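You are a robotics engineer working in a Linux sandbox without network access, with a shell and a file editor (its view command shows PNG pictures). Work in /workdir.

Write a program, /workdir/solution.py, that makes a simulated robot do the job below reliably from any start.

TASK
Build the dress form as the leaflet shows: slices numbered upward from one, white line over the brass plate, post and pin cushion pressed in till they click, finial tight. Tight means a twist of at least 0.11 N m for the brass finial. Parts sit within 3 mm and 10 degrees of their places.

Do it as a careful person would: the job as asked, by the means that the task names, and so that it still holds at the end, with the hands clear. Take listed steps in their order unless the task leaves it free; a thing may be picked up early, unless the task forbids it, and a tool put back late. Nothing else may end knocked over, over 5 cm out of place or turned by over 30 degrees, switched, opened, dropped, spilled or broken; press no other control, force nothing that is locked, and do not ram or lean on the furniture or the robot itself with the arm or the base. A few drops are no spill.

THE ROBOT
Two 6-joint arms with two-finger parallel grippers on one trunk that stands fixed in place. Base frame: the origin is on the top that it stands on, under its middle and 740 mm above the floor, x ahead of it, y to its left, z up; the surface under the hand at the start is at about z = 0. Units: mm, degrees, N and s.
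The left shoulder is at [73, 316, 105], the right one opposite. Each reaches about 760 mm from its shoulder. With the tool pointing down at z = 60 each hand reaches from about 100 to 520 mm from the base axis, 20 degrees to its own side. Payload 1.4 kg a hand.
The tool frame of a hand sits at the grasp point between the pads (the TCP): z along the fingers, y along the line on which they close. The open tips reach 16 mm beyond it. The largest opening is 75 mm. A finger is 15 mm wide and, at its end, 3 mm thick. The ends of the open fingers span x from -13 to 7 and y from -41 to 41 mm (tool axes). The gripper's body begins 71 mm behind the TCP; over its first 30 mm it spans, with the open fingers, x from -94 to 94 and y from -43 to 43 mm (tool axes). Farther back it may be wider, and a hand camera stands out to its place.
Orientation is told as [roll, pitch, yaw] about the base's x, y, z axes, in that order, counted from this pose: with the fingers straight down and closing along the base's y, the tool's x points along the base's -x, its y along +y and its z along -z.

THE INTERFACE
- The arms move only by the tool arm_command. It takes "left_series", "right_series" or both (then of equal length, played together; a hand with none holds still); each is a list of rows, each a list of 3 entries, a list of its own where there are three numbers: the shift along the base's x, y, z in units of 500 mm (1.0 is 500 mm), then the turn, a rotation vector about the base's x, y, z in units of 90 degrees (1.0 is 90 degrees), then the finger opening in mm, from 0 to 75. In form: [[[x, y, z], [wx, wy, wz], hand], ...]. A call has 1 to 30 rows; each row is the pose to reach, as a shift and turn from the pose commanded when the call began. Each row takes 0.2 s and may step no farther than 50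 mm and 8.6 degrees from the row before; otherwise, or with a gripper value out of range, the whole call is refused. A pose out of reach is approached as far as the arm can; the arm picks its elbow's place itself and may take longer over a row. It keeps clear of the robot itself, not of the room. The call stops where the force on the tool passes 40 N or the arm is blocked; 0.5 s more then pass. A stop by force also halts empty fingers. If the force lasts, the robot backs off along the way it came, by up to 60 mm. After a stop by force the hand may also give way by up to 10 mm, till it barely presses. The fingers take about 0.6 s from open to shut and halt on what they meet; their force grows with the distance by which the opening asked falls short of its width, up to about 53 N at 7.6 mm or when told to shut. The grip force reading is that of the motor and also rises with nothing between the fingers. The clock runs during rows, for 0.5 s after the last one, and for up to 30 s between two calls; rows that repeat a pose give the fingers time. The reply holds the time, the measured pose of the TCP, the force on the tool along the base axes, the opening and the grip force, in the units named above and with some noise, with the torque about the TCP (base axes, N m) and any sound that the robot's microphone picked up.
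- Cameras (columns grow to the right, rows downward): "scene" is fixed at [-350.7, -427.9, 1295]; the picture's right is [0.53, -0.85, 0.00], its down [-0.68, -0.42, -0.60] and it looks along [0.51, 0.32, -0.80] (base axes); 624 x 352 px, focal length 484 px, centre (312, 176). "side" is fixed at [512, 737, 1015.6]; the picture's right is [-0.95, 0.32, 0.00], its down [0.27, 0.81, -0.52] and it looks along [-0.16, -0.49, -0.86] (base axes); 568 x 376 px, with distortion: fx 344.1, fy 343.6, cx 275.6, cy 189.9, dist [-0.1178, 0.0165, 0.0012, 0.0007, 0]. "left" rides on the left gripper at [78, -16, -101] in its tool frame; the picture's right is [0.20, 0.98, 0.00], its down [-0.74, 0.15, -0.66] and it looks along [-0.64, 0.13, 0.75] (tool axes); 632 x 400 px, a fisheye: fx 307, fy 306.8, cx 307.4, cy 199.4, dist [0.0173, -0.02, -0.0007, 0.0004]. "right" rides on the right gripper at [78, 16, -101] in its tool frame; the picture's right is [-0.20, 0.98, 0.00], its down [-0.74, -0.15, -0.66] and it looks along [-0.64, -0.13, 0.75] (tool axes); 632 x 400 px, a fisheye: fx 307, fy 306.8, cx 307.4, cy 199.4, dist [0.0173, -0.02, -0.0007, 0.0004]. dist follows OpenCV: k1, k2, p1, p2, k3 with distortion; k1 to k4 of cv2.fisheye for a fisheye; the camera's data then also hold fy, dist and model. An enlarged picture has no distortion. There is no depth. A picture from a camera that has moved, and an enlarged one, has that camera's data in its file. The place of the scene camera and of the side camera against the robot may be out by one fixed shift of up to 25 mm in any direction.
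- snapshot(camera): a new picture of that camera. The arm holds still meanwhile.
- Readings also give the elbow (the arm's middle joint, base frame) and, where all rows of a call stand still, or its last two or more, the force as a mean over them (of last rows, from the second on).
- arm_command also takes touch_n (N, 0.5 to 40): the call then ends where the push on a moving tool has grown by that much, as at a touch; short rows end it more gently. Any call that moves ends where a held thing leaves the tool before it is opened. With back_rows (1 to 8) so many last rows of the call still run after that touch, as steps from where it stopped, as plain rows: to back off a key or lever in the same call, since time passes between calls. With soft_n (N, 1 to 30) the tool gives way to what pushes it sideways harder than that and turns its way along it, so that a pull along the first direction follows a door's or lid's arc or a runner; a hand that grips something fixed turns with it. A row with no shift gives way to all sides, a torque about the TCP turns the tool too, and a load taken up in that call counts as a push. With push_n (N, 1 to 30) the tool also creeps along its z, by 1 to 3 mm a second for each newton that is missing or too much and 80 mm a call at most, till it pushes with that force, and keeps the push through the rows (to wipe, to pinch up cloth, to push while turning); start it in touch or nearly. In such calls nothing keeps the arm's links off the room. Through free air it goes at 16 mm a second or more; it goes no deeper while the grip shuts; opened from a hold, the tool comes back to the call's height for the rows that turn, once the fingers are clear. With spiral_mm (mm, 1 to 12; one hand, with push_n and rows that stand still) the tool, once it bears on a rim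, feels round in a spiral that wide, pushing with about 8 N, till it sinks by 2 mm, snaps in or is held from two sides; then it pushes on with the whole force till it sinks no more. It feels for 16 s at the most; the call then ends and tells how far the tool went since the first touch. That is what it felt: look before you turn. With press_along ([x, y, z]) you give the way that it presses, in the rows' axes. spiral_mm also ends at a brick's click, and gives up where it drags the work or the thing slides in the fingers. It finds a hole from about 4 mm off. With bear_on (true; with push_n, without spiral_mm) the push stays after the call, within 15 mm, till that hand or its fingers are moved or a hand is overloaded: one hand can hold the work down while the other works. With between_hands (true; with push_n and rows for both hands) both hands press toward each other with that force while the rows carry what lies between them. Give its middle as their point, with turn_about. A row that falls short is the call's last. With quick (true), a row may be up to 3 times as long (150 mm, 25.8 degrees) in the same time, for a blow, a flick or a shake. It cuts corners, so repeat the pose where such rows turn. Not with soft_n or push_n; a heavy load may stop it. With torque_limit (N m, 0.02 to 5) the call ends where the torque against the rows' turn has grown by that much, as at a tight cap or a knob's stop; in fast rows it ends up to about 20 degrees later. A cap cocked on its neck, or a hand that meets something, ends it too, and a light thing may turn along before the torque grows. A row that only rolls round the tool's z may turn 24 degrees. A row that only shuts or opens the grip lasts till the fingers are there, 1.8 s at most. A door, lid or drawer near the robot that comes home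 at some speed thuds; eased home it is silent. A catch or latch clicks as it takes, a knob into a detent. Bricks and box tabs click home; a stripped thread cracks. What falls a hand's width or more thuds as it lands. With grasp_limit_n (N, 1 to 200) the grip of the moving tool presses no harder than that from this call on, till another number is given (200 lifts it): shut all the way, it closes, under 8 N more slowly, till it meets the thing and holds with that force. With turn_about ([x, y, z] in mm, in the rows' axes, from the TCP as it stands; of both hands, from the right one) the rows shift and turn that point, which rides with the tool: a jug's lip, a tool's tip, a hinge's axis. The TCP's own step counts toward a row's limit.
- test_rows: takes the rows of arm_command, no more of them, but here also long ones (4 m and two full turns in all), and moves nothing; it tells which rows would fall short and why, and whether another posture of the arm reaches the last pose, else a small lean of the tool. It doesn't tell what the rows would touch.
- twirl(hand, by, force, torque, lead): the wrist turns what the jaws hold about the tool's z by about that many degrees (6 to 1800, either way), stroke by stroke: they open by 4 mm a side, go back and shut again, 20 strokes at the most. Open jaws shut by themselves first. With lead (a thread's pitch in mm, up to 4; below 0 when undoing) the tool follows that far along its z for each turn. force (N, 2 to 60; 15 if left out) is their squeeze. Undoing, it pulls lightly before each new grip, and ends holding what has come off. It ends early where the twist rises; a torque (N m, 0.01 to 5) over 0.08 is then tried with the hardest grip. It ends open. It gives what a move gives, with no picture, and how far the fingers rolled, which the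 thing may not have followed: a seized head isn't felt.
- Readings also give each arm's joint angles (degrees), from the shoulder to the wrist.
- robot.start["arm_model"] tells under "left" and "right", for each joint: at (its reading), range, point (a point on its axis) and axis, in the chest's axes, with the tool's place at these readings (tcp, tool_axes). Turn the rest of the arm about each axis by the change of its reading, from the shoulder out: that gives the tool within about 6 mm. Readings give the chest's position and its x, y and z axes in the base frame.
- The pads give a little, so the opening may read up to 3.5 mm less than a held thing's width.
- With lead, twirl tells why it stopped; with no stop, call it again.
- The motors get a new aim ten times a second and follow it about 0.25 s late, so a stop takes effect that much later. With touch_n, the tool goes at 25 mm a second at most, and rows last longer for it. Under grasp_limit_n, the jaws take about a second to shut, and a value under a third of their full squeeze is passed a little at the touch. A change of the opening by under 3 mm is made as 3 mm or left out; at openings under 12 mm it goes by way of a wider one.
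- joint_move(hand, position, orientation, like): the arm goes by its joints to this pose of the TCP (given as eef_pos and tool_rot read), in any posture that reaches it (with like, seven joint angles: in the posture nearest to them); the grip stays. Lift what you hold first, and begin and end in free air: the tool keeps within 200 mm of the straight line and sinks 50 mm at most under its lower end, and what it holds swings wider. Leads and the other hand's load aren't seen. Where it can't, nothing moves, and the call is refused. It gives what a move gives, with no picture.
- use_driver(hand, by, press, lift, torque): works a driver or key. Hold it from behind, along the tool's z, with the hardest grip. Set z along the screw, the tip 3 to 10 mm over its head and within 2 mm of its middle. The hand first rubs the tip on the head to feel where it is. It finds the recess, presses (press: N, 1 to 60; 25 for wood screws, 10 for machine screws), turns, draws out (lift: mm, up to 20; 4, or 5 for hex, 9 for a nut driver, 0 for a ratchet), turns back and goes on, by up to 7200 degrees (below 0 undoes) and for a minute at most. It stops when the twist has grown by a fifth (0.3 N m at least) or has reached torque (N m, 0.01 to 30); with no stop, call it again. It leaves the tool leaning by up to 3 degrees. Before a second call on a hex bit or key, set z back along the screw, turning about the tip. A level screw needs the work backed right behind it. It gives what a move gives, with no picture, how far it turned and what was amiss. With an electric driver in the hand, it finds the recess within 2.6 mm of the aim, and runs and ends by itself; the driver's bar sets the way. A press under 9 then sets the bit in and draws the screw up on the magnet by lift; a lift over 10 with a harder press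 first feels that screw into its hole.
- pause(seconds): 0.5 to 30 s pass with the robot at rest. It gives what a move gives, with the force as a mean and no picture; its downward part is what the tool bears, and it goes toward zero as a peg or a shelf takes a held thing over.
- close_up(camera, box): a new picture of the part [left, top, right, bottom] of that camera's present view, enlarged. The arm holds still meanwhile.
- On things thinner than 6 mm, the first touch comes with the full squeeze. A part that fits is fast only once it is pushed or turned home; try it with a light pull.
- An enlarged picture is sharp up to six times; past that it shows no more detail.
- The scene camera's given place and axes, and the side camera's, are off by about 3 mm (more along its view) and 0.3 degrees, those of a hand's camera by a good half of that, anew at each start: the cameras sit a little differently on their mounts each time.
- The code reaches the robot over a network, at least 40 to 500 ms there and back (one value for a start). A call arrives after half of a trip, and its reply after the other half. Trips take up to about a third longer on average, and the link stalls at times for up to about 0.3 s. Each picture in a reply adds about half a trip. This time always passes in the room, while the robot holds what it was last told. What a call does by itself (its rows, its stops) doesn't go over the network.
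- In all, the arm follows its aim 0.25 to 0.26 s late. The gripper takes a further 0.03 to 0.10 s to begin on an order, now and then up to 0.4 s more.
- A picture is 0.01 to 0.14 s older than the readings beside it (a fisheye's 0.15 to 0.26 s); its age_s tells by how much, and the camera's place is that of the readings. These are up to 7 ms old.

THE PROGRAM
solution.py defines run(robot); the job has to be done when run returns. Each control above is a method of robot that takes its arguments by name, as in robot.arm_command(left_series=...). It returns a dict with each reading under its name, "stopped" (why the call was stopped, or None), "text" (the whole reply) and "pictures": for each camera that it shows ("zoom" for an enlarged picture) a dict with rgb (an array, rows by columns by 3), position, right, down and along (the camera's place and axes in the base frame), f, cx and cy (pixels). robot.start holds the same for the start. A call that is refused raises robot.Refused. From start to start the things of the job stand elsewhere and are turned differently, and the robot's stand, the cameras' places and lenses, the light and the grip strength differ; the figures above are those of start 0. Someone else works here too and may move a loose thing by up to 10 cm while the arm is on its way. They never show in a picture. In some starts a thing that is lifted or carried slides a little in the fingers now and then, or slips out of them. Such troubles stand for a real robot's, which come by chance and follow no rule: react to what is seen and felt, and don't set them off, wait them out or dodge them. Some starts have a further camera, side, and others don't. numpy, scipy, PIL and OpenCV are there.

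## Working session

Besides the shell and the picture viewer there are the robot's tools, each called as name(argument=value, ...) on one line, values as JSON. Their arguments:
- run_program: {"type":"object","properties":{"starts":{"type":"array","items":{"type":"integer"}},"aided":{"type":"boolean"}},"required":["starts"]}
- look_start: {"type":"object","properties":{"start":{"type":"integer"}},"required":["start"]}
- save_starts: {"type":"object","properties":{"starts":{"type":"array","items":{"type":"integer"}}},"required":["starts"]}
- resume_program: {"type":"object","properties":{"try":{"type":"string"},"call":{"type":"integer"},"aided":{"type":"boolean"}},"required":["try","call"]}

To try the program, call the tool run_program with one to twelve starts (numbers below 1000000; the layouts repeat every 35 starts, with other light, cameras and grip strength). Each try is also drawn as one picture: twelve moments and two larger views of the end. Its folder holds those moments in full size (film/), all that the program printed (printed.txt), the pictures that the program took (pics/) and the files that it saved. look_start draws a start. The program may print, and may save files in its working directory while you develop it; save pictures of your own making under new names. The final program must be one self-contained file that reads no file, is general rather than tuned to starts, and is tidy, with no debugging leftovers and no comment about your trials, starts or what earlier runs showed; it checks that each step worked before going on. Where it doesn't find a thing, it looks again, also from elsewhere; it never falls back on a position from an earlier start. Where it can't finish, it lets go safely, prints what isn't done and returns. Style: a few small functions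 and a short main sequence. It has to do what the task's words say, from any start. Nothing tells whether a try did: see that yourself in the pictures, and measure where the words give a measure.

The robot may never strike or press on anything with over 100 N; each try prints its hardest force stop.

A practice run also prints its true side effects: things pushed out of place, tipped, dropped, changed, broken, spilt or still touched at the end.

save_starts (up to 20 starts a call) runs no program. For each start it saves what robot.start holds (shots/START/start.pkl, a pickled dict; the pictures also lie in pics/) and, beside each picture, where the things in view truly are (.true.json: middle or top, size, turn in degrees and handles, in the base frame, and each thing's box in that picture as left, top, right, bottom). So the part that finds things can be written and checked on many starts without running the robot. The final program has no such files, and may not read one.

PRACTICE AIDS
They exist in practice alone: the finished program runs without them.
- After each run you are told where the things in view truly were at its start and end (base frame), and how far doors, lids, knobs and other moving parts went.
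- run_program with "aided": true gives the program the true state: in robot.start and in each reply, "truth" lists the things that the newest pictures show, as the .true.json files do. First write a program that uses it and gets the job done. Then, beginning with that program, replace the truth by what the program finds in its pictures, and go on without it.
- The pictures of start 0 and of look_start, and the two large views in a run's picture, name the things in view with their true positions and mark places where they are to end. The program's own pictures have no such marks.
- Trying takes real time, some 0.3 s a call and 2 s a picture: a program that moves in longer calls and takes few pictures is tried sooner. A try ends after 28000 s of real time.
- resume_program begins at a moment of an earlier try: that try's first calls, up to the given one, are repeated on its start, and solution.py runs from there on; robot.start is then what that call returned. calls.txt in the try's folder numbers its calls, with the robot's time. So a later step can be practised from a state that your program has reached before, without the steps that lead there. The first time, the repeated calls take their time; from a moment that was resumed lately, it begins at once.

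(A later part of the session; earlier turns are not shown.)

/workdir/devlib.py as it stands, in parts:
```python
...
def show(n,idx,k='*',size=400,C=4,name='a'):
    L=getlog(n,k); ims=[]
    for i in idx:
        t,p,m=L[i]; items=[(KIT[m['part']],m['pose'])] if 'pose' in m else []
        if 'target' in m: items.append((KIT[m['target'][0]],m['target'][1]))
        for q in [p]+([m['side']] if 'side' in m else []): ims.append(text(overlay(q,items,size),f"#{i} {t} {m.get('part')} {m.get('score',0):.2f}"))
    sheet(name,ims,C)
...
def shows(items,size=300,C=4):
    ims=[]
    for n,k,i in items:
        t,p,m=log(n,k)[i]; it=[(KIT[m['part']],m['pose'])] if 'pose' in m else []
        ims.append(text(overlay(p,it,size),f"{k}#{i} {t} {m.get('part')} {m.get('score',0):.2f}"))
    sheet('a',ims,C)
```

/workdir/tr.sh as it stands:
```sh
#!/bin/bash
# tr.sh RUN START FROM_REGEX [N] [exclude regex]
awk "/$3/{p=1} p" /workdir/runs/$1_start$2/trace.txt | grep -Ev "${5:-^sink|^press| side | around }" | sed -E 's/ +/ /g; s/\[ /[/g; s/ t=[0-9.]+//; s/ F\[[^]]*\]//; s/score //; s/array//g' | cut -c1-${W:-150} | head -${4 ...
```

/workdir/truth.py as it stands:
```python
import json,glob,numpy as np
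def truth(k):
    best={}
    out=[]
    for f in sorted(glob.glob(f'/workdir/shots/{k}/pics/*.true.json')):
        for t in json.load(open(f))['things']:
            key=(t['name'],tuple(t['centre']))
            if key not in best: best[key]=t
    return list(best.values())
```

```bash
cd /workdir; W=190 ./tr.sh 040 12 restored 45
```

```text
restored /workdir/runs/039_start12/ckpt_581_1091.3.pkz after mount slice 5
== mount {'part': 'slice 6', 'cpu': 1}
#0 seat slice 6 0.31 at [325.7 236.2 136.5] lean 0 moved [-0.1 1. 1.8] [-0.1 -0.1 0.2]
#1 seat slice 6 0.09 at [325.7 235.3 252.4] lean 0 moved [-0. 0.1 1.5] [-0.1 0. 0. ]
found [165. 141. 0.] {'slice 6': (0.75, ([85., 164., 7.]))}
restage left [101.5 188.2 140.5] gap 75.0 part=slice 6 to=[150. -40. 13.] cost=80.3 lean=[179.5 180. ] tilt=[25.1 25. ]
#6 look slice 6 0.83 at [85.1 164.6 13.2] lean 180 moved [0.3 0.7 0. ] [0.5 0. -0.4]
at left [84.5 150.2 24.7] gap 23.2 off=[0.4 -0.7 1.8]
gripped left [85. 150.2 24.3] gap 14.8 want=16.0
#7 held slice 6 0.81 at [73. 164.1 73.4] lean 180 moved [0.3 0.1 -0.1] [-0.1 0.1 -0.1]
#8 held slice 6 0.92 at [153.6 -29.1 71.6] lean 180 moved [0. -0.6 0. ] [-0.2 -0.1 -0. ]
put left [138.9 -31.1 24.5] gap 14.8 off=[0.6 0.2 -0.5]
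#9 look slice 6 0.79 at [152.7 -38.2 13.5] lean 179 moved [2.7 1.8 0.5] [-0.5 -0.2 0.4]
restage left [141.8 -16.3 78.2] gap 23.8 part=slice 6 to=[284.6 56.9 49. ] cost=47.7 lean=[179.4 75. ] tilt=[50.4 55. ]
#10 look slice 6 0.85 at [152.9 -38.2 13.6] lean 179 moved [0.2 0. 0.1] [-0.1 0. -0.1]
at left [152.8 -34.8 20.2] gap 52.8 off=[-0.7 0.3 0.4]
gripped left [152.5 -34.7 19.6] gap 39.3 want=41.0
#11 held slice 6 0.81 at [159.9 -11.2 67.7] lean 180 moved [-0.7 -0.9 0.9] [0.1 0.2 0.3]
#12 held slice 6 0.85 at [262.3 41.6 103.9] lean 75 moved [0.8 -0.2 1.2] [0.3 0.1 -0. ]
put left [276.5 53.2 52.8] gap 39.3 off=[0.6 0.7 -3.1]
found [290. 60. 0.] {'slice 6': (0.91, ([268., 55., 15.]))}
fetch left [299.3 139.3 141.8] gap 75.0 part=slice 6 cost=[2.6 0.1] tilt=35.0
#17 look slice 6 1.16 at [266.4 55.1 8.6] lean 0 moved [-1.4 0.5 0.2] [0.6 0.6 0. ]
at left [267.2 57.6 26.5] gap 52.9 off=[0.4 -0.1 -0.2]
gripped left [266.4 58.2 26.4] gap 40.0 want=41.0
#18 held slice 6 0.95 at [279.7 64.2 63.4] lean 1 moved [-0.2 -0.7 -0.1] [0. 0. -0.3]
#19 held slice 6 0.96 at [326.9 235.7 285.5] lean 0 moved [0.2 -0.5 0.2] [-0.1 0. 0.2]
#20 held slice 6 0.93 at [326. 234.8 270.4] lean 0 moved [-0.2 -0.4 -0.2] [-0.1 0.1 -0. ]
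#23 align slice 6 0.94 at [325.8 234.8 270.5] lean 0 moved [-0.2 0. 0.1] [0.1 0. -0.1] | post [325.7 235.5 7.8] 0.80
error left [323.2 234.8 288.2] gap 40.0 error=[0.5 0.4 -0.3] turn=[-0.2 -0.1 -0. ]
down left [323.3 235.4 184.8] gap 40.0 depth=98.7 want=100.0 off=[0.2 -0. ] stopped=None
#24 seat slice 6 0.85 at [326.6 237.6 136.1] lean 0 moved [0.9 2.1 1.2] [0.3 -0.2 -0.9]
== checkpoint call 891 cpu=69 before after mount slice 6
== mount {'part': 'slice 7', 'cpu': 69}
restage right [293.6 87.2 275.2] gap 75.0 part=slice 7 to=[250. 20. 8.] cost=2.3 lean=[1.1 0. ] tilt=[16. 15.]
#25 look slice 7 1.13 at [351.9 -138.2 8.7] lean 1 moved [0.4 -0.6 0.4] [0.3 0.5 0.7]
at right [351.3 -137.9 26.2] gap 58.0 off=[0. -2.5 0.6]
gripped right [351.3 -137.9 26.3] gap 45.0 want=46.0
#26 held slice 7 0.93 at [347.1 -130. 65.8] lean 1 moved [-0.3 1.7 -0.2] [-0.1 0.1 0.1]
#27 held slice 7 0.90 at [248.9 12.7 70. ] lean 1 moved [-0.4 -0.9 0.4] [-0.3 0.1 0.1]
put right [249.4 23.2 27.2] gap 45.0 off=[-1. -0. -1.5]
#28 look slice 7 1.16 at [251.9 20.1 9.8] lean 1 moved [1.9 0.1 1.8] [0.5 -0.4 -0.1]
fetch left [303.7 243.3 235.7] gap 52.9 part=slice 7 cost=[0.5 0.1] tilt=40.0
#29 look slice 7 1.14 at [250.7 16.9 8.8] lean 0 moved [-1.2 -3.2 -1. ] [-0.7 0.4 -0.1]
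at left [249.2 19.5 26.1] gap 58.0 off=[-0.3 -0.3 0.5]
```

resume_program(try="039_start13", call=1548)

```text
start 13: the program ran to its end; ended at 3838 s after 221 calls; force stops 0; side effects: none; picture: runs/041_start13/film.png
truly, at the start (base frame, mm): brass collar middle [357.0, 799.0, 5.0], turned 2.0 degrees; turned stem middle [456.0, 109.0, 23.0], turned -44.0 degrees; blue body slice middle [269.0, 133.0, 15.0], turned -179.0 degrees; pink body slice middle [141.0, 412.0, 7.0], turned 153.0 degrees; yellow body slice middle [367.0, 182.0, 15.0], turned 0.0 degrees; green body slice middle [367.0, 596.0, 15.0], turned 0.0 degrees; blue body slice middle [262.0, 690.0, 15.0], turned 0.0 degrees; pink body slice middle [480.0, -74.0, 12.0], turned 69.0 degrees; yellow body slice middle [167.0, 252.0, 7.0], turned 113.0 degrees; green body slice middle [367.0, 695.0, 15.0], turned 180.0 degrees; blue body slice middle [367.0, 80.0, 15.0], turned 0.0 degrees; pink body slice middle [460.0, 799.0, 7.0], turned 158.0 degrees; yellow body slice middle [262.0, -10.0, 15.0], turned -180.0 degrees; green body slice middle [461.0, 259.0, 11.0], turned -73.0 degrees; linen neck middle [575.0, 16.0, 9.0], turned -139.0 degrees; neck ring middle [471.0, 373.0, 4.0], turned 160.0 degrees
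truly, at the end (base frame, mm): brass collar middle [340.0, 323.0, 36.0], turned -31.0 degrees; turned stem middle [340.0, 323.0, 56.0], turned -39.0 degrees; blue body slice middle [340.0, 321.0, 77.0], turned -171.0 degrees; pink body slice middle [340.0, 321.0, 90.0], turned -170.0 degrees; yellow body slice middle [340.0, 321.0, 103.0], turned -169.0 degrees; green body slice middle [340.0, 322.0, 116.0], turned -167.0 degrees; blue body slice middle [340.0, 323.0, 129.0], turned -170.0 degrees; pink body slice middle [339.0, 325.0, 142.0], turned -170.0 degrees; yellow body slice middle [340.0, 325.0, 155.0], turned -169.0 degrees; green body slice middle [339.0, 328.0, 168.0], turned -169.0 degrees; blue body slice middle [339.0, 327.0, 180.0], turned -170.0 degrees; pink body slice middle [339.0, 326.0, 193.0], turned -170.0 degrees; yellow body slice middle [340.0, 323.0, 206.0], turned -170.0 degrees; green body slice middle [340.0, 322.0, 219.0], turned -170.0 degrees; linen neck middle [340.0, 323.0, 235.0], turned -171.0 degrees; neck ring middle [340.0, 322.0, 248.0], turned 144.0 degrees
The dress form is built.
```

```bash
cd /workdir; for k in 10 11 16 14; do echo "--- $k"; grep -B4 "FAILED the fingers missed" runs/039_start$k/trace.txt | sed -E 's/ +/ /g; s/\[ /[/g; s/ t=[0-9.]+//; s/score //; s/array//g' | cut -c1-170; done
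```

```text
--- 10
== mount {'part': 'stem', 'cpu': 336}
fetch left [303.3 164.7 233.5] F[-0.1 -0.2 -0.7] gap 42.5 part=stem cost=[2. 0.] tilt=50.0
#71 look stem 0.79 at [553. -134.1 0.7] lean 0 moved [3. -1.3 3. ] [-0.2 -0.8 -0. ]
at left [548.6 -131.1 41.9] F[-0.1 0.7 -0.2] gap 56.5 off=[-7.1 0.6 -2.5]
FAILED the fingers missed the stem {}
--
#120 look slice 3 1.06 at [149.7 -41.5 2.2] lean 1 moved [-0.3 -1.5 2.2] [0.6 0.4 0.6]
fetch left [308.3 169.8 233.1] F[-0.4 0.6 -1. ] gap 66.0 part=slice 3 cost=[2.6 2.3] tilt=40.0
#121 look slice 3 1.12 at [150.9 -46.6 0. ] lean 0 moved [1.3 -5. -2.1] [-0.7 -0.3 -0.2]
at left [153.5 -46.2 18. ] F[-0.5 -0.6 -0.9] gap 66.0 off=[-1.3 0.3 0.5]
FAILED the fingers missed the slice 3 {}
--- 11
== clear_way {'part': (), 'cpu': 145}
restage left [459.9 605. 69.5] F[-1.3 -0.9 -0.9] gap 75.0 part=slice 10 to=[250. 580. 8.] cost=9.3
#1 look slice 10 1.09 at [203.7 386. 0.8] lean 0 moved [-1.3 0.9 0.7] [-0.6 1. 0. ]
at left [220.3 383.7 24.8] F[0.3 -0.6 0.2] gap 25.0 off=[0.5 -1.7 0.9]
FAILED the fingers missed the slice 10 {}
--- 16
!! short 520 ['left hand out of reach, approached as far as the arm can: row 1 (row 1: the arm would meet the other arm; short by 13.0 mm and 0.0 degrees)']
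!! short 521 ['left hand out of reach, approached as far as the arm can: row 1 (row 1: the arm would meet the other arm; short by 14.0 mm and 0.0 degrees)']
!! short 522 ['left hand out of reach, approached as far as the arm can: row 1 (row 1: the arm would meet the other arm; short by 5.0 mm and 0.0 degrees)']
at left [450.3 164. 76.4] F[-0.6 0.5 0.8] gap 55.7 off=[-11.6 2.2 -31.6]
FAILED the fingers missed the stem {}
--- 14
== clear_way {'part': (), 'cpu': 441}
restage left [487.1 514. 80.1] F[-0.5 -0.6 -0.3] gap 75.0 part=slice 2 to=[290. 60. 8.] cost=2.7
#25 look slice 2 1.07 at [455.2 199.7 0.5] lean 0 moved [1.5 -0.1 -0.5] [0.8 -0. -0.7]
at left [454.6 201.6 19.1] F[1.4 -0.4 0.8] gap 66.0 off=[1. -1. -0.8]
FAILED the fingers missed the slice 2 {}
```

```bash
cd /workdir && f(){ sed -E 's/ +/ /g; s/\[ /[/g; s/ t=[0-9.]+//; s/score //; s/array//g; s/ F\[[^]]*\]//' | cut -c1-170; }; for k in 10 11 14; do echo "--- $k"; grep -A7 "FAILED the fingers missed the slice" runs/039_start$k/trace.txt | f; done; echo; grep -B14 -A8 "FAILED the fingers missed" runs/039_start16/trace.txt | f;  grep -A8 "FAILED the fingers missed the stem" runs/039_start10/trace.txt | f
```

```text
--- 10
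FAILED the fingers missed the slice 3 {}
#122 base base 0.85 at [324. 154. 8.] lean 0 moved [0.6 1.1 1. ] [0. -0. 0.2]
fetch left [254.6 138.6 84.5] gap 74.8 part=slice 3 cost=[3.3 2.3] tilt=40.0
#123 look slice 3 -0.36 at [151.8 -47. 0.1] lean 0 moved [0.9 -0.5 0. ] [0.1 0.1 -0.3]
FAILED the slice 3 is not where it was {}
#124 base base 0.86 at [323.9 153.8 7.9] lean 0 moved [-0.1 -0.3 -0.1] [0. -0. -0.1]
#125 seat slice 3 0.22 at [322.3 154.4 96.5] lean 0 moved [-1.6 0.8 0.7] [-0.2 -0.2 0.1]
#126 seat slice 3 0.05 at [323.8 153.4 250.8] lean 0 moved [-0. 0. -0.3] [0. -0. -0.]
--- 11
FAILED the fingers missed the slice 10 {}
#2 base base 0.72 at [319.2 341.3 10.1] lean 1 moved [0.9 1.3 1. ] [0. 0. -0.]
restage left [282.6 355.3 101.2] gap 75.0 part=slice 10 to=[250. 580. 8.] cost=10.0
#3 look slice 10 -0.58 at [194.7 386.3 1.4] lean 1 moved [-9. 0.3 0.6] [-0.1 0.2 0.2]
FAILED the slice 10 is not where it was {}
#4 base base 0.71 at [319.2 341.2 10.3] lean 1 moved [0. -0.1 0.2] [0. 0. 0.]
#5 around base 0.00
#6 around base 0.00
--- 14
FAILED the fingers missed the slice 2 {}
#26 base base 0.65 at [327.7 242.1 9.3] lean 0 moved [0.3 1.1 1.2] [-0. -0. -0.4]
restage left [293.2 259.3 103.1] gap 75.0 part=slice 2 to=[270. 40. 8.] cost=3.3
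#27 look slice 2 -0.41 at [458. 199.1 0.6] lean 1 moved [2.9 -0.6 0.1] [0.2 0.3 0.7]
FAILED the slice 2 is not where it was {}
#28 base base 0.62 at [327.1 241.5 9.6] lean 0 moved [-0.6 -0.6 0.3] [0. -0. -0.1]
#29 around base 0.00
#30 around base 0.00

!! call 509 ['heard: thud'] None
#145 seat collar 0.57 at [315.2 444.3 32.7] lean 0 moved [0.6 0.2 1.4] [0.2 -0. -0. ]
== checkpoint call 512 cpu=226 before after mount collar
== mount {'part': 'stem', 'cpu': 226}
fetch left [293.1 434.1 235.7] gap 41.7 part=stem cost=[0.5 0.1] tilt=40.0
#146 look stem 0.85 at [457.9 147.1 9.6] lean 0 moved [0.3 -1.6 1.6] [-0.3 0.3 -0. ]
!! short 516 ['left hand out of reach, approached as far as the arm can: row 3 (row 3: the arm would meet the other arm; short by 14.0 mm and 0.0 degrees)']
!! short 517 ['left hand out of reach, approached as far as the arm can: row 1 (row 1: the arm would meet the other arm; short by 13.0 mm and 0.0 degrees)']
!! short 518 ['left hand out of reach, approached as far as the arm can: row 1 (row 1: the arm would meet the other arm; short by 14.0 mm and 0.0 degrees)']
!! short 519 ['left hand out of reach, approached as far as the arm can: row 1 (row 1: the arm would meet the other arm; short by 14.0 mm and 0.0 degrees)']
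!! short 520 ['left hand out of reach, approached as far as the arm can: row 1 (row 1: the arm would meet the other arm; short by 13.0 mm and 0.0 degrees)']
!! short 521 ['left hand out of reach, approached as far as the arm can: row 1 (row 1: the arm would meet the other arm; short by 14.0 mm and 0.0 degrees)']
!! short 522 ['left hand out of reach, approached as far as the arm can: row 1 (row 1: the arm would meet the other arm; short by 5.0 mm and 0.0 degrees)']
at left [450.3 164. 76.4] gap 55.7 off=[-11.6 2.2 -31.6]
FAILED the fingers missed the stem {}
#147 base base 0.82 at [316. 444.9 9.3] lean 0 moved [1.4 0.8 1. ] [-0. -0. -0.5]
fetch left [251.5 535.4 108.4] gap 74.7 part=stem cost=[0.5 0.2] tilt=40.0
#148 look stem 0.82 at [457.6 147.1 9.7] lean 1 moved [-0.4 -0. 0.1] [-0.1 -0. 0. ]
at left [455. 152.9 44.8] gap 55.7 off=[-0.3 -0.7 0.3]
gripped left [455.1 153.1 44.3] gap 42.2 want=44.0
#149 held stem 0.76 at [449.7 168.6 64. ] lean 0 moved [0. -0.1 -0.2] [-0.1 0.2 0. ]
#150 held stem 0.76 at [315.5 444.8 287. ] lean 1 moved [-0. 0.3 -0.2] [0. 0.1 -0. ]
#151 held stem 0.78 at [316.3 445.6 272.1] lean 0 moved [0. 0.3 0. ] [0. 0. -0.]
FAILED the fingers missed the stem {}
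#72 base base 0.89 at [323.6 152.6 7.9] lean 0 moved [-0.2 -1.3 0.7] [0.1 -0. 0.1]
fetch left [254.1 137.4 85. ] gap 75.0 part=stem cost=[2.7 0. ] tilt=50.0
#73 look stem 0.77 at [553.2 -133.7 1.1] lean 0 moved [0.2 0.4 0.4] [-0. -0.1 0. ]
at left [545.7 -129.3 35. ] gap 56.0 off=[0.6 0.2 -0.3]
gripped left [548.6 -131.8 36.1] gap 42.5 want=44.0
#74 held stem 0.68 at [529.6 -119.4 53.7] lean 1 moved [0.1 -0. 0.2] [-0.2 0.2 -0. ]
#75 held stem 0.71 at [322.5 152.5 284.9] lean 0 moved [0.2 0.1 -0. ] [-0. -0.1 -0. ]
#76 held stem 0.72 at [325.5 152. 271.3] lean 0 moved [1.5 -0.6 -0.2] [-0. -0. -0.]
```

```bash
cd /workdir && W=175 ./tr.sh 039 11 "== mount .'part': 'neck'," 62 '^press| side | around |^#.* held '
```

```text
== mount {'part': 'neck', 'cpu': 343}
fetch left [303.6 313.3 337.4] gap 18.2 part=neck cost=[0.4 0. ] tilt=40.0
#225 look neck 0.77 at [301.6 -78.6 1. ] lean 1 moved [0.9 -3.4 2.2] [-0.2 0.3 -0. ]
at left [300. -71.5 20.1] gap 40.2 off=[-0.4 0.3 -0.2]
gripped left [300.1 -72.3 19.9] gap 26.7 want=28.0
!! call 1025 ['heard: thud'] stopped in row 15 (left hand): the held thing left the tool; the commanded pose is now the measured one
FAILED the neck slipped out of the fingers {}
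#227 base base 0.75 at [331.5 311.2 9.5] lean 0 moved [0.8 -3. 1.8] [-0.1 -0. -0.5]
#228 seat neck 0.24 at [331.3 311.5 226.9] lean 0 moved [-0.1 0. -0.7] [-0. -0.1 0. ]
#229 seat neck 0.09 at [331.4 311.5 253.3] lean 0 moved [-0. 0. 0.6] [-0. 0. 0.]
found [369. 253. 0.] {'neck': (np.float64(0.59), ([408., 211., 17.]))}
fetch left [279.3 378.1 166.8] gap 75.0 part=neck cost=[0.4 0. ] tilt=40.0
#234 look neck 0.85 at [409.1 211.5 9.1] lean 0 moved [1.1 0.8 1.3] [0.9 0.1 0. ]
at left [405.5 205.7 26.5] gap 40.0 off=[0.3 0.1 1.4]
gripped left [407.2 204.9 27.8] gap 26.4 want=28.0
#240 align neck 0.70 at [331.4 311.4 272.7] lean 0 moved [0. -0. 0.] [0.2 0.1 0. ] | post [329.7 313. 8.5] 0.69
error left [329.4 310.8 288.5] gap 26.4 error=[2.3 0.6 1.2] turn=[-0. 0.3 0. ]
#244 align neck 0.68 at [328.4 312.9 271.6] lean 0 moved [0. 0. 0.] [0.1 -0. -0. ] | post [330.1 313.5 8.4] 0.74
error left [326.3 312.3 286.9] gap 26.4 error=[-0.4 -1.8 0.2] turn=[-0.2 0.2 -0.3]
#248 align neck 0.71 at [329.6 313. 270.2] lean 0 moved [0. 0. -0.] [0. 0. -0.] | post [330. 313.2 8.2] 0.78
error left [327.4 312.4 286. ] gap 26.4 error=[-0. -0.5 -1. ] turn=[-0.1 0.1 -0. ]
sink left [327.8 313. 283.2] gap 26.4 depth=-1.2 lead=0.7 off=[-0.1 0.3] turn=[0.2 0.2 -0.1]
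sink left [328. 312.8 282.8] gap 26.4 depth=-0.8 lead=3.8 off=[0.2 0.1] turn=[0.3 -0.4 -0.2]
sink left [327.6 313.7 282.8] gap 26.4 depth=-0.8 lead=7.3 off=[-0.2 1. ] turn=[0.3 -1.5 0.4]
sink left [327.6 312.5 282.6] gap 26.4 depth=-0.6 lead=10.6 off=[-0.2 -0.1] turn=[0.4 -2.1 0.3]
STUCK left [327.6 312.5 282.6] gap 26.4 
#254 align neck 0.71 at [330.2 313. 271.4] lean 0 moved [-0. -0.1 0. ] [0.1 -0. 0. ] | post [329.9 312.9 8.3] 0.70
error left [328.1 312.5 287.3] gap 26.4 error=[0.1 0.3 0.2] turn=[-0. 0.2 -0.1]
sink left [327. 312.5 285.8] gap 26.4 depth=-3.7 lead=2.1 off=[-0.8 0.1] turn=[0.2 -0.3 0. ]
sink left [327.5 311.8 282.8] gap 26.4 depth=-0.7 lead=2.5 off=[-0.2 -0.6] turn=[0.3 -0.6 0. ]
sink left [327.4 313.1 282.6] gap 26.4 depth=-0.5 lead=5.8 off=[-0.4 0.7] turn=[0.2 -1.1 0.1]
sink left [327.3 311.7 282.5] gap 26.3 depth=-0.4 lead=9.2 off=[-0.4 -0.7] turn=[0.2 -1.9 0. ]
STUCK left [327.3 311.7 282.5] gap 26.3 
#260 align neck 0.69 at [330.3 313. 271.6] lean 0 moved [0. 0. 0.] [0.3 0. 0. ] | post [330.3 313.4 8.4] 0.70
error left [328.1 312.3 287.1] gap 26.3 error=[0.4 -0.3 0.2] turn=[0.2 0.3 0.1]
sink left [327.8 312.9 283.8] gap 26.3 depth=-1.9 lead=0.2 off=[-0.3 0.1] turn=[0.3 -0. 0.1]
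sink left [327.5 312.6 282.8] gap 26.3 depth=-1.0 lead=2.8 off=[-0.6 -0.3] turn=[0.3 -0.3 0.1]
sink left [327.4 313.5 282.3] gap 26.3 depth=-0.4 lead=5.7 off=[-0.7 0.7] turn=[0.3 -1.1 0.2]
sink left [327.3 312.6 282.1] gap 26.3 depth=-0.2 lead=9.1 off=[-0.8 -0.3] turn=[0.3 -1.7 0.2]
STUCK left [327.3 312.6 282.1] gap 26.3 
#266 align neck 0.71 at [330.4 313.5 271.5] lean 1 moved [0. 0. 0.] [0.2 0. -0. ] | post [330.2 312.5 8.4] 0.74
error left [328.2 312.7 287.1] gap 26.3 error=[-0.7 0.8 0.2] turn=[0.3 0.5 -0.1]
sink left [328.3 312.3 285.4] gap 26.3 depth=-3.5 lead=1.9 off=[0.3 0.5] turn=[0.5 -0.3 0.1]
sink left [327.7 311.5 283. ] gap 26.3 depth=-1.1 lead=3.0 off=[-0.2 -0.3] turn=[0.4 -0.4 0. ]
sink left [327.5 312. 282.8] gap 26.3 depth=-0.8 lead=6.2 off=[-0.5 0.1] turn=[0.4 -1.2 0.1]
sink left [327.3 312. 282.6] gap 26.3 depth=-0.7 lead=9.5 off=[-0.6 0.2] turn=[0.4 -1.8 0.2]
STUCK left [327.3 312. 282.6] gap 26.3 
FAILED the neck does not go into its place {}
put left [407.8 208.4 26. ] gap 26.3 off=[-0.3 0.2 -1.8]
#269 look neck 0.84 at [411.3 214.8 9.7] lean 0 moved [2.2 3.3 0.5] [0. 0. 0.]
#270 base base 0.72 at [331.2 312.1 9.5] lean 0 moved [1.1 -0.4 1.2] [-0. -0. 0.2]
fetch left [293.5 405.5 131.5] gap 75.0 part=neck cost=[0.4 0. ] tilt=40.0
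#271 look neck 0.85 at [411.8 213.9 9.2] lean 0 moved [0.5 -0.9 -0.5] [-0.1 -0.1 -0. ]
at left [406.6 208.4 28.4] gap 40.0 off=[-0.2 -0.3 -0.5]
gripped left [406.5 208.3 26.9] gap 27.2 want=28.0
#277 align neck 0.75 at [329.1 312.1 272.1] lean 8 moved [0. 0. 0.] [-0. -0. 0.] | post [329.3 312.6 8.4] 0.78
error left [326.8 312.3 288.9] gap 27.2 error=[0.1 -0.5 0.7] turn=[-5.9 5.2 -0.1]
#281 align neck 0.68 at [329.4 312.6 270.8] lean 0 moved [0. 0. 0.] [0. -0. -0.] | post [330.3 313.5 8.4] 0.73
error left [324.9 312.5 287. ] gap 27.2 error=[-0.1 -1.3 -0.5] turn=[-0.2 0.1 -0. ]
#285 align neck 0.65 at [330.4 313.1 271.5] lean 0 moved [-0. -0. 0.] [0.1 0.1 0. ] | post [330.2 313. 8.3] 0.79
error left [325.9 313.1 287.9] gap 27.2 error=[0.1 0.2 0.1] turn=[0.2 -0. -0.1]
sink left [325.9 313.1 285.1] gap 27.2 depth=-2.3 lead=0.7 off=[0.2 0. ] turn=[0.2 -0.3 -0.1]
```

```bash
cd /workdir && export OMP_NUM_THREADS=1 OPENBLAS_NUM_THREADS=1 && W=150 ./tr.sh 039 11 "^#285" 200 '^press| side | around |^#.* held |^error' | grep -v "^sink" | head -32; python3 -c "
from devlib import *
show(39,[248,266],k=11,size=420,C=4)"
```

```text
#285 align neck 0.65 at [330.4 313.1 271.5] lean 0 moved [-0. -0. 0.] [0.1 0.1 0. ] | post [330.2 313. 8.3] 0.79
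STUCK left [325. 313.3 282.3] gap 27.2 
#291 align neck 0.71 at [330. 312.8 271.7] lean 0 moved [0. -0. -0.] [-0. -0. 0.] | post [330.2 313.9 8.2] 0.77
STUCK left [325.4 313.8 283. ] gap 27.2 
#297 align neck 0.72 at [330.4 313.6 271.2] lean 0 moved [0. -0. -0.] [0.1 0. 0. ] | post [330.1 313.7 8.4] 0.71
STUCK left [325.1 313.5 282.5] gap 27.2 
#303 align neck 0.68 at [330.3 313.5 271.5] lean 0 moved [0. -0. 0.] [0.1 0. 0. ] | post [330.1 313.7 8.3] 0.70
STUCK left [325.2 314.1 282.1] gap 27.2 
FAILED the neck does not go into its place {}
put left [408. 210.3 27. ] gap 26.1 off=[-1. 0.1 -1.6]
#306 look neck 0.82 at [414.7 217.6 9.6] lean 0 moved [3. 3.7 0.4] [-0. -0. -0.]
#307 base base 0.72 at [331.1 311.3 9.7] lean 0 moved [1. -2.4 1.4] [-0. -0. -0.4]
fetch left [295.2 406.3 131.6] gap 75.0 part=neck cost=[0.4 0. ] tilt=40.0
#308 look neck 0.83 at [415.2 217.4 9.2] lean 0 moved [0.4 -0.3 -0.4] [-0.1 -0. -0. ]
at left [409. 213.2 28.3] gap 40.0 off=[-0.3 -0.6 -0.2]
gripped left [409. 213.1 26.6] gap 27.2 want=28.0
#314 align neck 0.73 at [330.8 311.6 272.4] lean 0 moved [-0. -0. -0.] [0. 0.1 0. ] | post [329.6 313.1 8.3] 0.75
#318 align neck 0.73 at [330. 312.4 272.2] lean 1 moved [-0. 0.1 0. ] [0.3 0. 0. ] | post [330.1 313.7 8.4] 0.68
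STUCK left [325.1 312.4 281.9] gap 26.8 
#324 align neck 0.71 at [330.1 313.7 271.6] lean 0 moved [-0. -0. 0.] [0. 0.1 0. ] | post [329.8 313.1 8.3] 0.78
wiggle left [326.9 312. 269.9] gap 26.3 
!! short 1297 ["left hand out of reach, approached as far as the arm can: row 1 (row 1: the arm can't take that pose from this posture; short by 0.0 m
#325 seat neck 0.64 at [330.3 313.2 226.7] lean 0 moved [0.5 0.1 0.4] [0.1 -0.2 -0. ]
== checkpoint call 1300 cpu=413 before after mount neck
== mount {'part': 'neck ring', 'cpu': 413}
restage left [302.2 310.1 311.3] gap 40.2 part=neck ring to=[350. 120. 7.2] cost=7.6
#326 look neck ring 0.78 at [432.7 286.9 0.8] lean 0 moved [6.4 -9.9 -0.1] [0.3 -0.1 -0. ]
at left [432.5 286.1 18.2] gap 44.2 off=[0. -0.8 -0.1]
gripped left [432.6 286.4 17.8] gap 29.8 want=32.0
put left [350.2 120.8 25.8] gap 29.8 off=[-0.1 0.2 -1.5]
#329 look neck ring 0.78 at [350.6 121.2 7.8] lean 1 moved [0.6 1.2 0.6] [-0.6 -0.1 -0. ]
fetch left [346.6 125.2 80.9] gap 43.8 part=neck ring cost=[0.4 0. ] tilt=40.0
```

View /workdir/v/a.png

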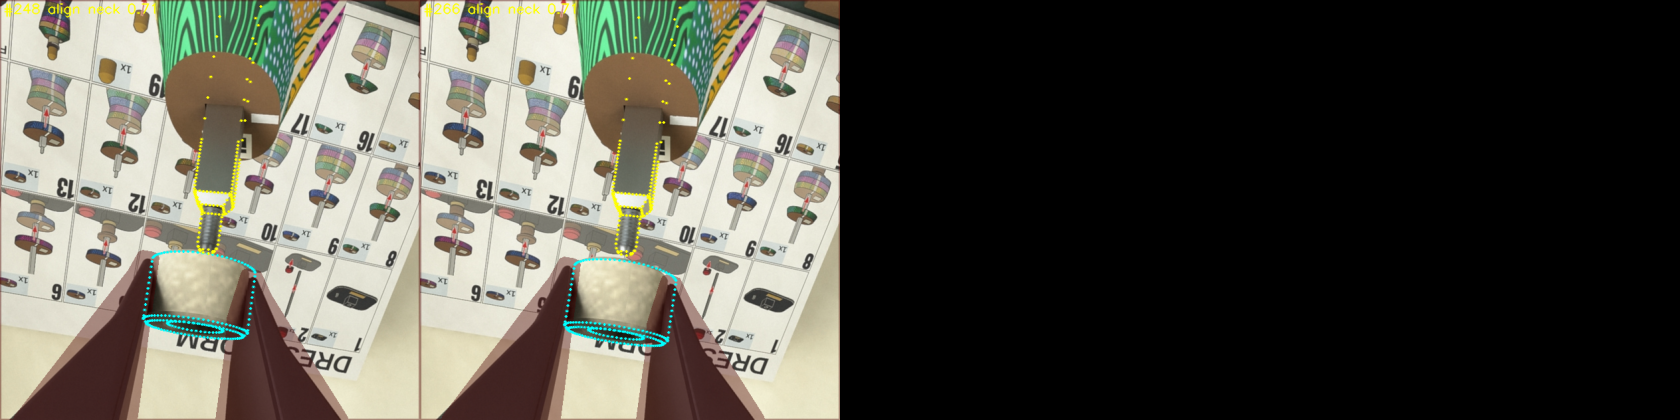

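```bash
cd /workdir && export OMP_NUM_THREADS=1 OPENBLAS_NUM_THREADS=1 && W=150 ./tr.sh 039 11 "^#235" 16 '^press| around |^error|^sink'; W=150 ./tr.sh 039 11 "^#324" 14 '^press| around ' ; python3 -c "
from devlib import *
shows([(39,11,i) for i in (246,247,235,245)],size=400)"
```

```text
#235 held neck 0.77 at [394.5 191.2 66.8] lean 3 moved [-1.1 -2.6 2.5] [-2.9 1.4 0. ]
#236 held neck 0.74 at [330.1 310.6 289.6] lean 1 moved [-2.6 0.5 0.3] [-0.8 0.1 -0.2]
#237 held neck 0.64 at [331.4 311.5 272.7] lean 0 moved [-0.1 0. -0.2] [0.2 0.2 0. ]
#238 side post 0.70 at [328.8 312.9 9.5] lean 0 moved [-0.7 -0. 0.9] [-0. 0. 0.]
#239 side neck 0.24 at [331.4 311.4 271.5] lean 0 moved [-0. -0. -1.1] [0. -0. -0.]
#240 align neck 0.70 at [331.4 311.4 272.7] lean 0 moved [0. -0. 0.] [0.2 0.1 0. ] | post [329.7 313. 8.5] 0.69
#241 held neck 0.66 at [328.4 312.8 271.6] lean 0 moved [0.1 0.1 0.6] [0.1 0.1 -0. ]
#242 side post 0.73 at [328.9 313.9 9.4] lean 0 moved [-1.2 0.4 1. ] [-0. -0. 0.]
#243 side neck 0.01 at [328.4 312.8 271.6] lean 0 moved [0. -0. -0.] [-0. -0. 0.]
#244 align neck 0.68 at [328.4 312.9 271.6] lean 0 moved [0. 0. 0.] [0.1 -0. -0. ] | post [330.1 313.5 8.4] 0.74
#245 held neck 0.70 at [329.5 313. 270.2] lean 0 moved [-0.1 0. -0.5] [0. 0. -0.]
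#246 side post 0.73 at [328.8 313.8 9.4] lean 0 moved [-1.1 0.6 1.2] [-0. -0. 0.]
#247 side neck 0.19 at [329.6 312.9 268.9] lean 0 moved [0. -0.1 -1.3] [0. -0. -0.]
#248 align neck 0.71 at [329.6 313. 270.2] lean 0 moved [0. 0. -0.] [0. 0. -0.] | post [330. 313.2 8.2] 0.78
STUCK left [327.6 312.5 282.6] gap 26.4 
#249 held neck 0.69 at [330.2 313.2 282.4] lean 1 moved [-0. 0. 0.3] [-0. 0.2 -0. ]
#324 align neck 0.71 at [330.1 313.7 271.6] lean 0 moved [-0. -0. 0.] [0. 0.1 0. ] | post [329.8 313.1 8.3] 0.78
error left [325.9 313.1 287.7] gap 26.8 error=[-0. 0.7 0.3] turn=[-0.1 -0. -0.1]
sink left [325.3 312.5 284.1] gap 26.8 depth=-1.6 lead=0.0 off=[-0.2 0.1] turn=[-0.3 0. -0.1]
sink left [325.4 312.8 281.6] gap 26.8 depth=0.9 lead=1.0 off=[-0.2 0.4] turn=[-0.2 0. -0.1]
sink left [325.5 313. 278. ] gap 26.8 depth=4.5 lead=0.9 off=[-0. 0.5] turn=[-0.2 0. -0. ]
sink left [325.5 312.6 274.6] gap 26.8 depth=7.8 lead=1.1 off=[-0.1 0.2] turn=[-0.3 0. -0.1]
sink left [325.6 312.7 271.8] gap 26.8 depth=10.6 lead=0.9 off=[-0. 0.3] turn=[-0.3 0. -0.1]
sink left [325.4 312.9 271.6] gap 26.8 depth=10.8 lead=3.3 off=[-0.2 0.4] turn=[-0.2 -0.7 -0. ]
sink left [325.5 312.7 271.4] gap 26.8 depth=11.1 lead=6.6 off=[-0.1 0.2] turn=[-0.2 -1.4 -0.1]
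sink left [325.3 313. 271.2] gap 26.8 depth=11.2 lead=9.9 off=[-0.3 0.5] turn=[-0.1 -2. 0. ]
sink left [325.5 312.8 270.9] gap 26.7 depth=11.6 lead=13.0 off=[-0.1 0.4] turn=[-0.1 -2.6 0.1]
wiggle left [326.9 312. 269.9] gap 26.3 
sink left [327. 312.6 270.2] gap 26.3 depth=12.2 lead=3.5 off=[1.5 0.2] turn=[0.2 -1.9 0.1]
sink left [327.1 312.6 270.1] gap 26.3 depth=12.4 lead=6.9 off=[1.5 0.2] turn=[0.1 -2.7 0. ]
```

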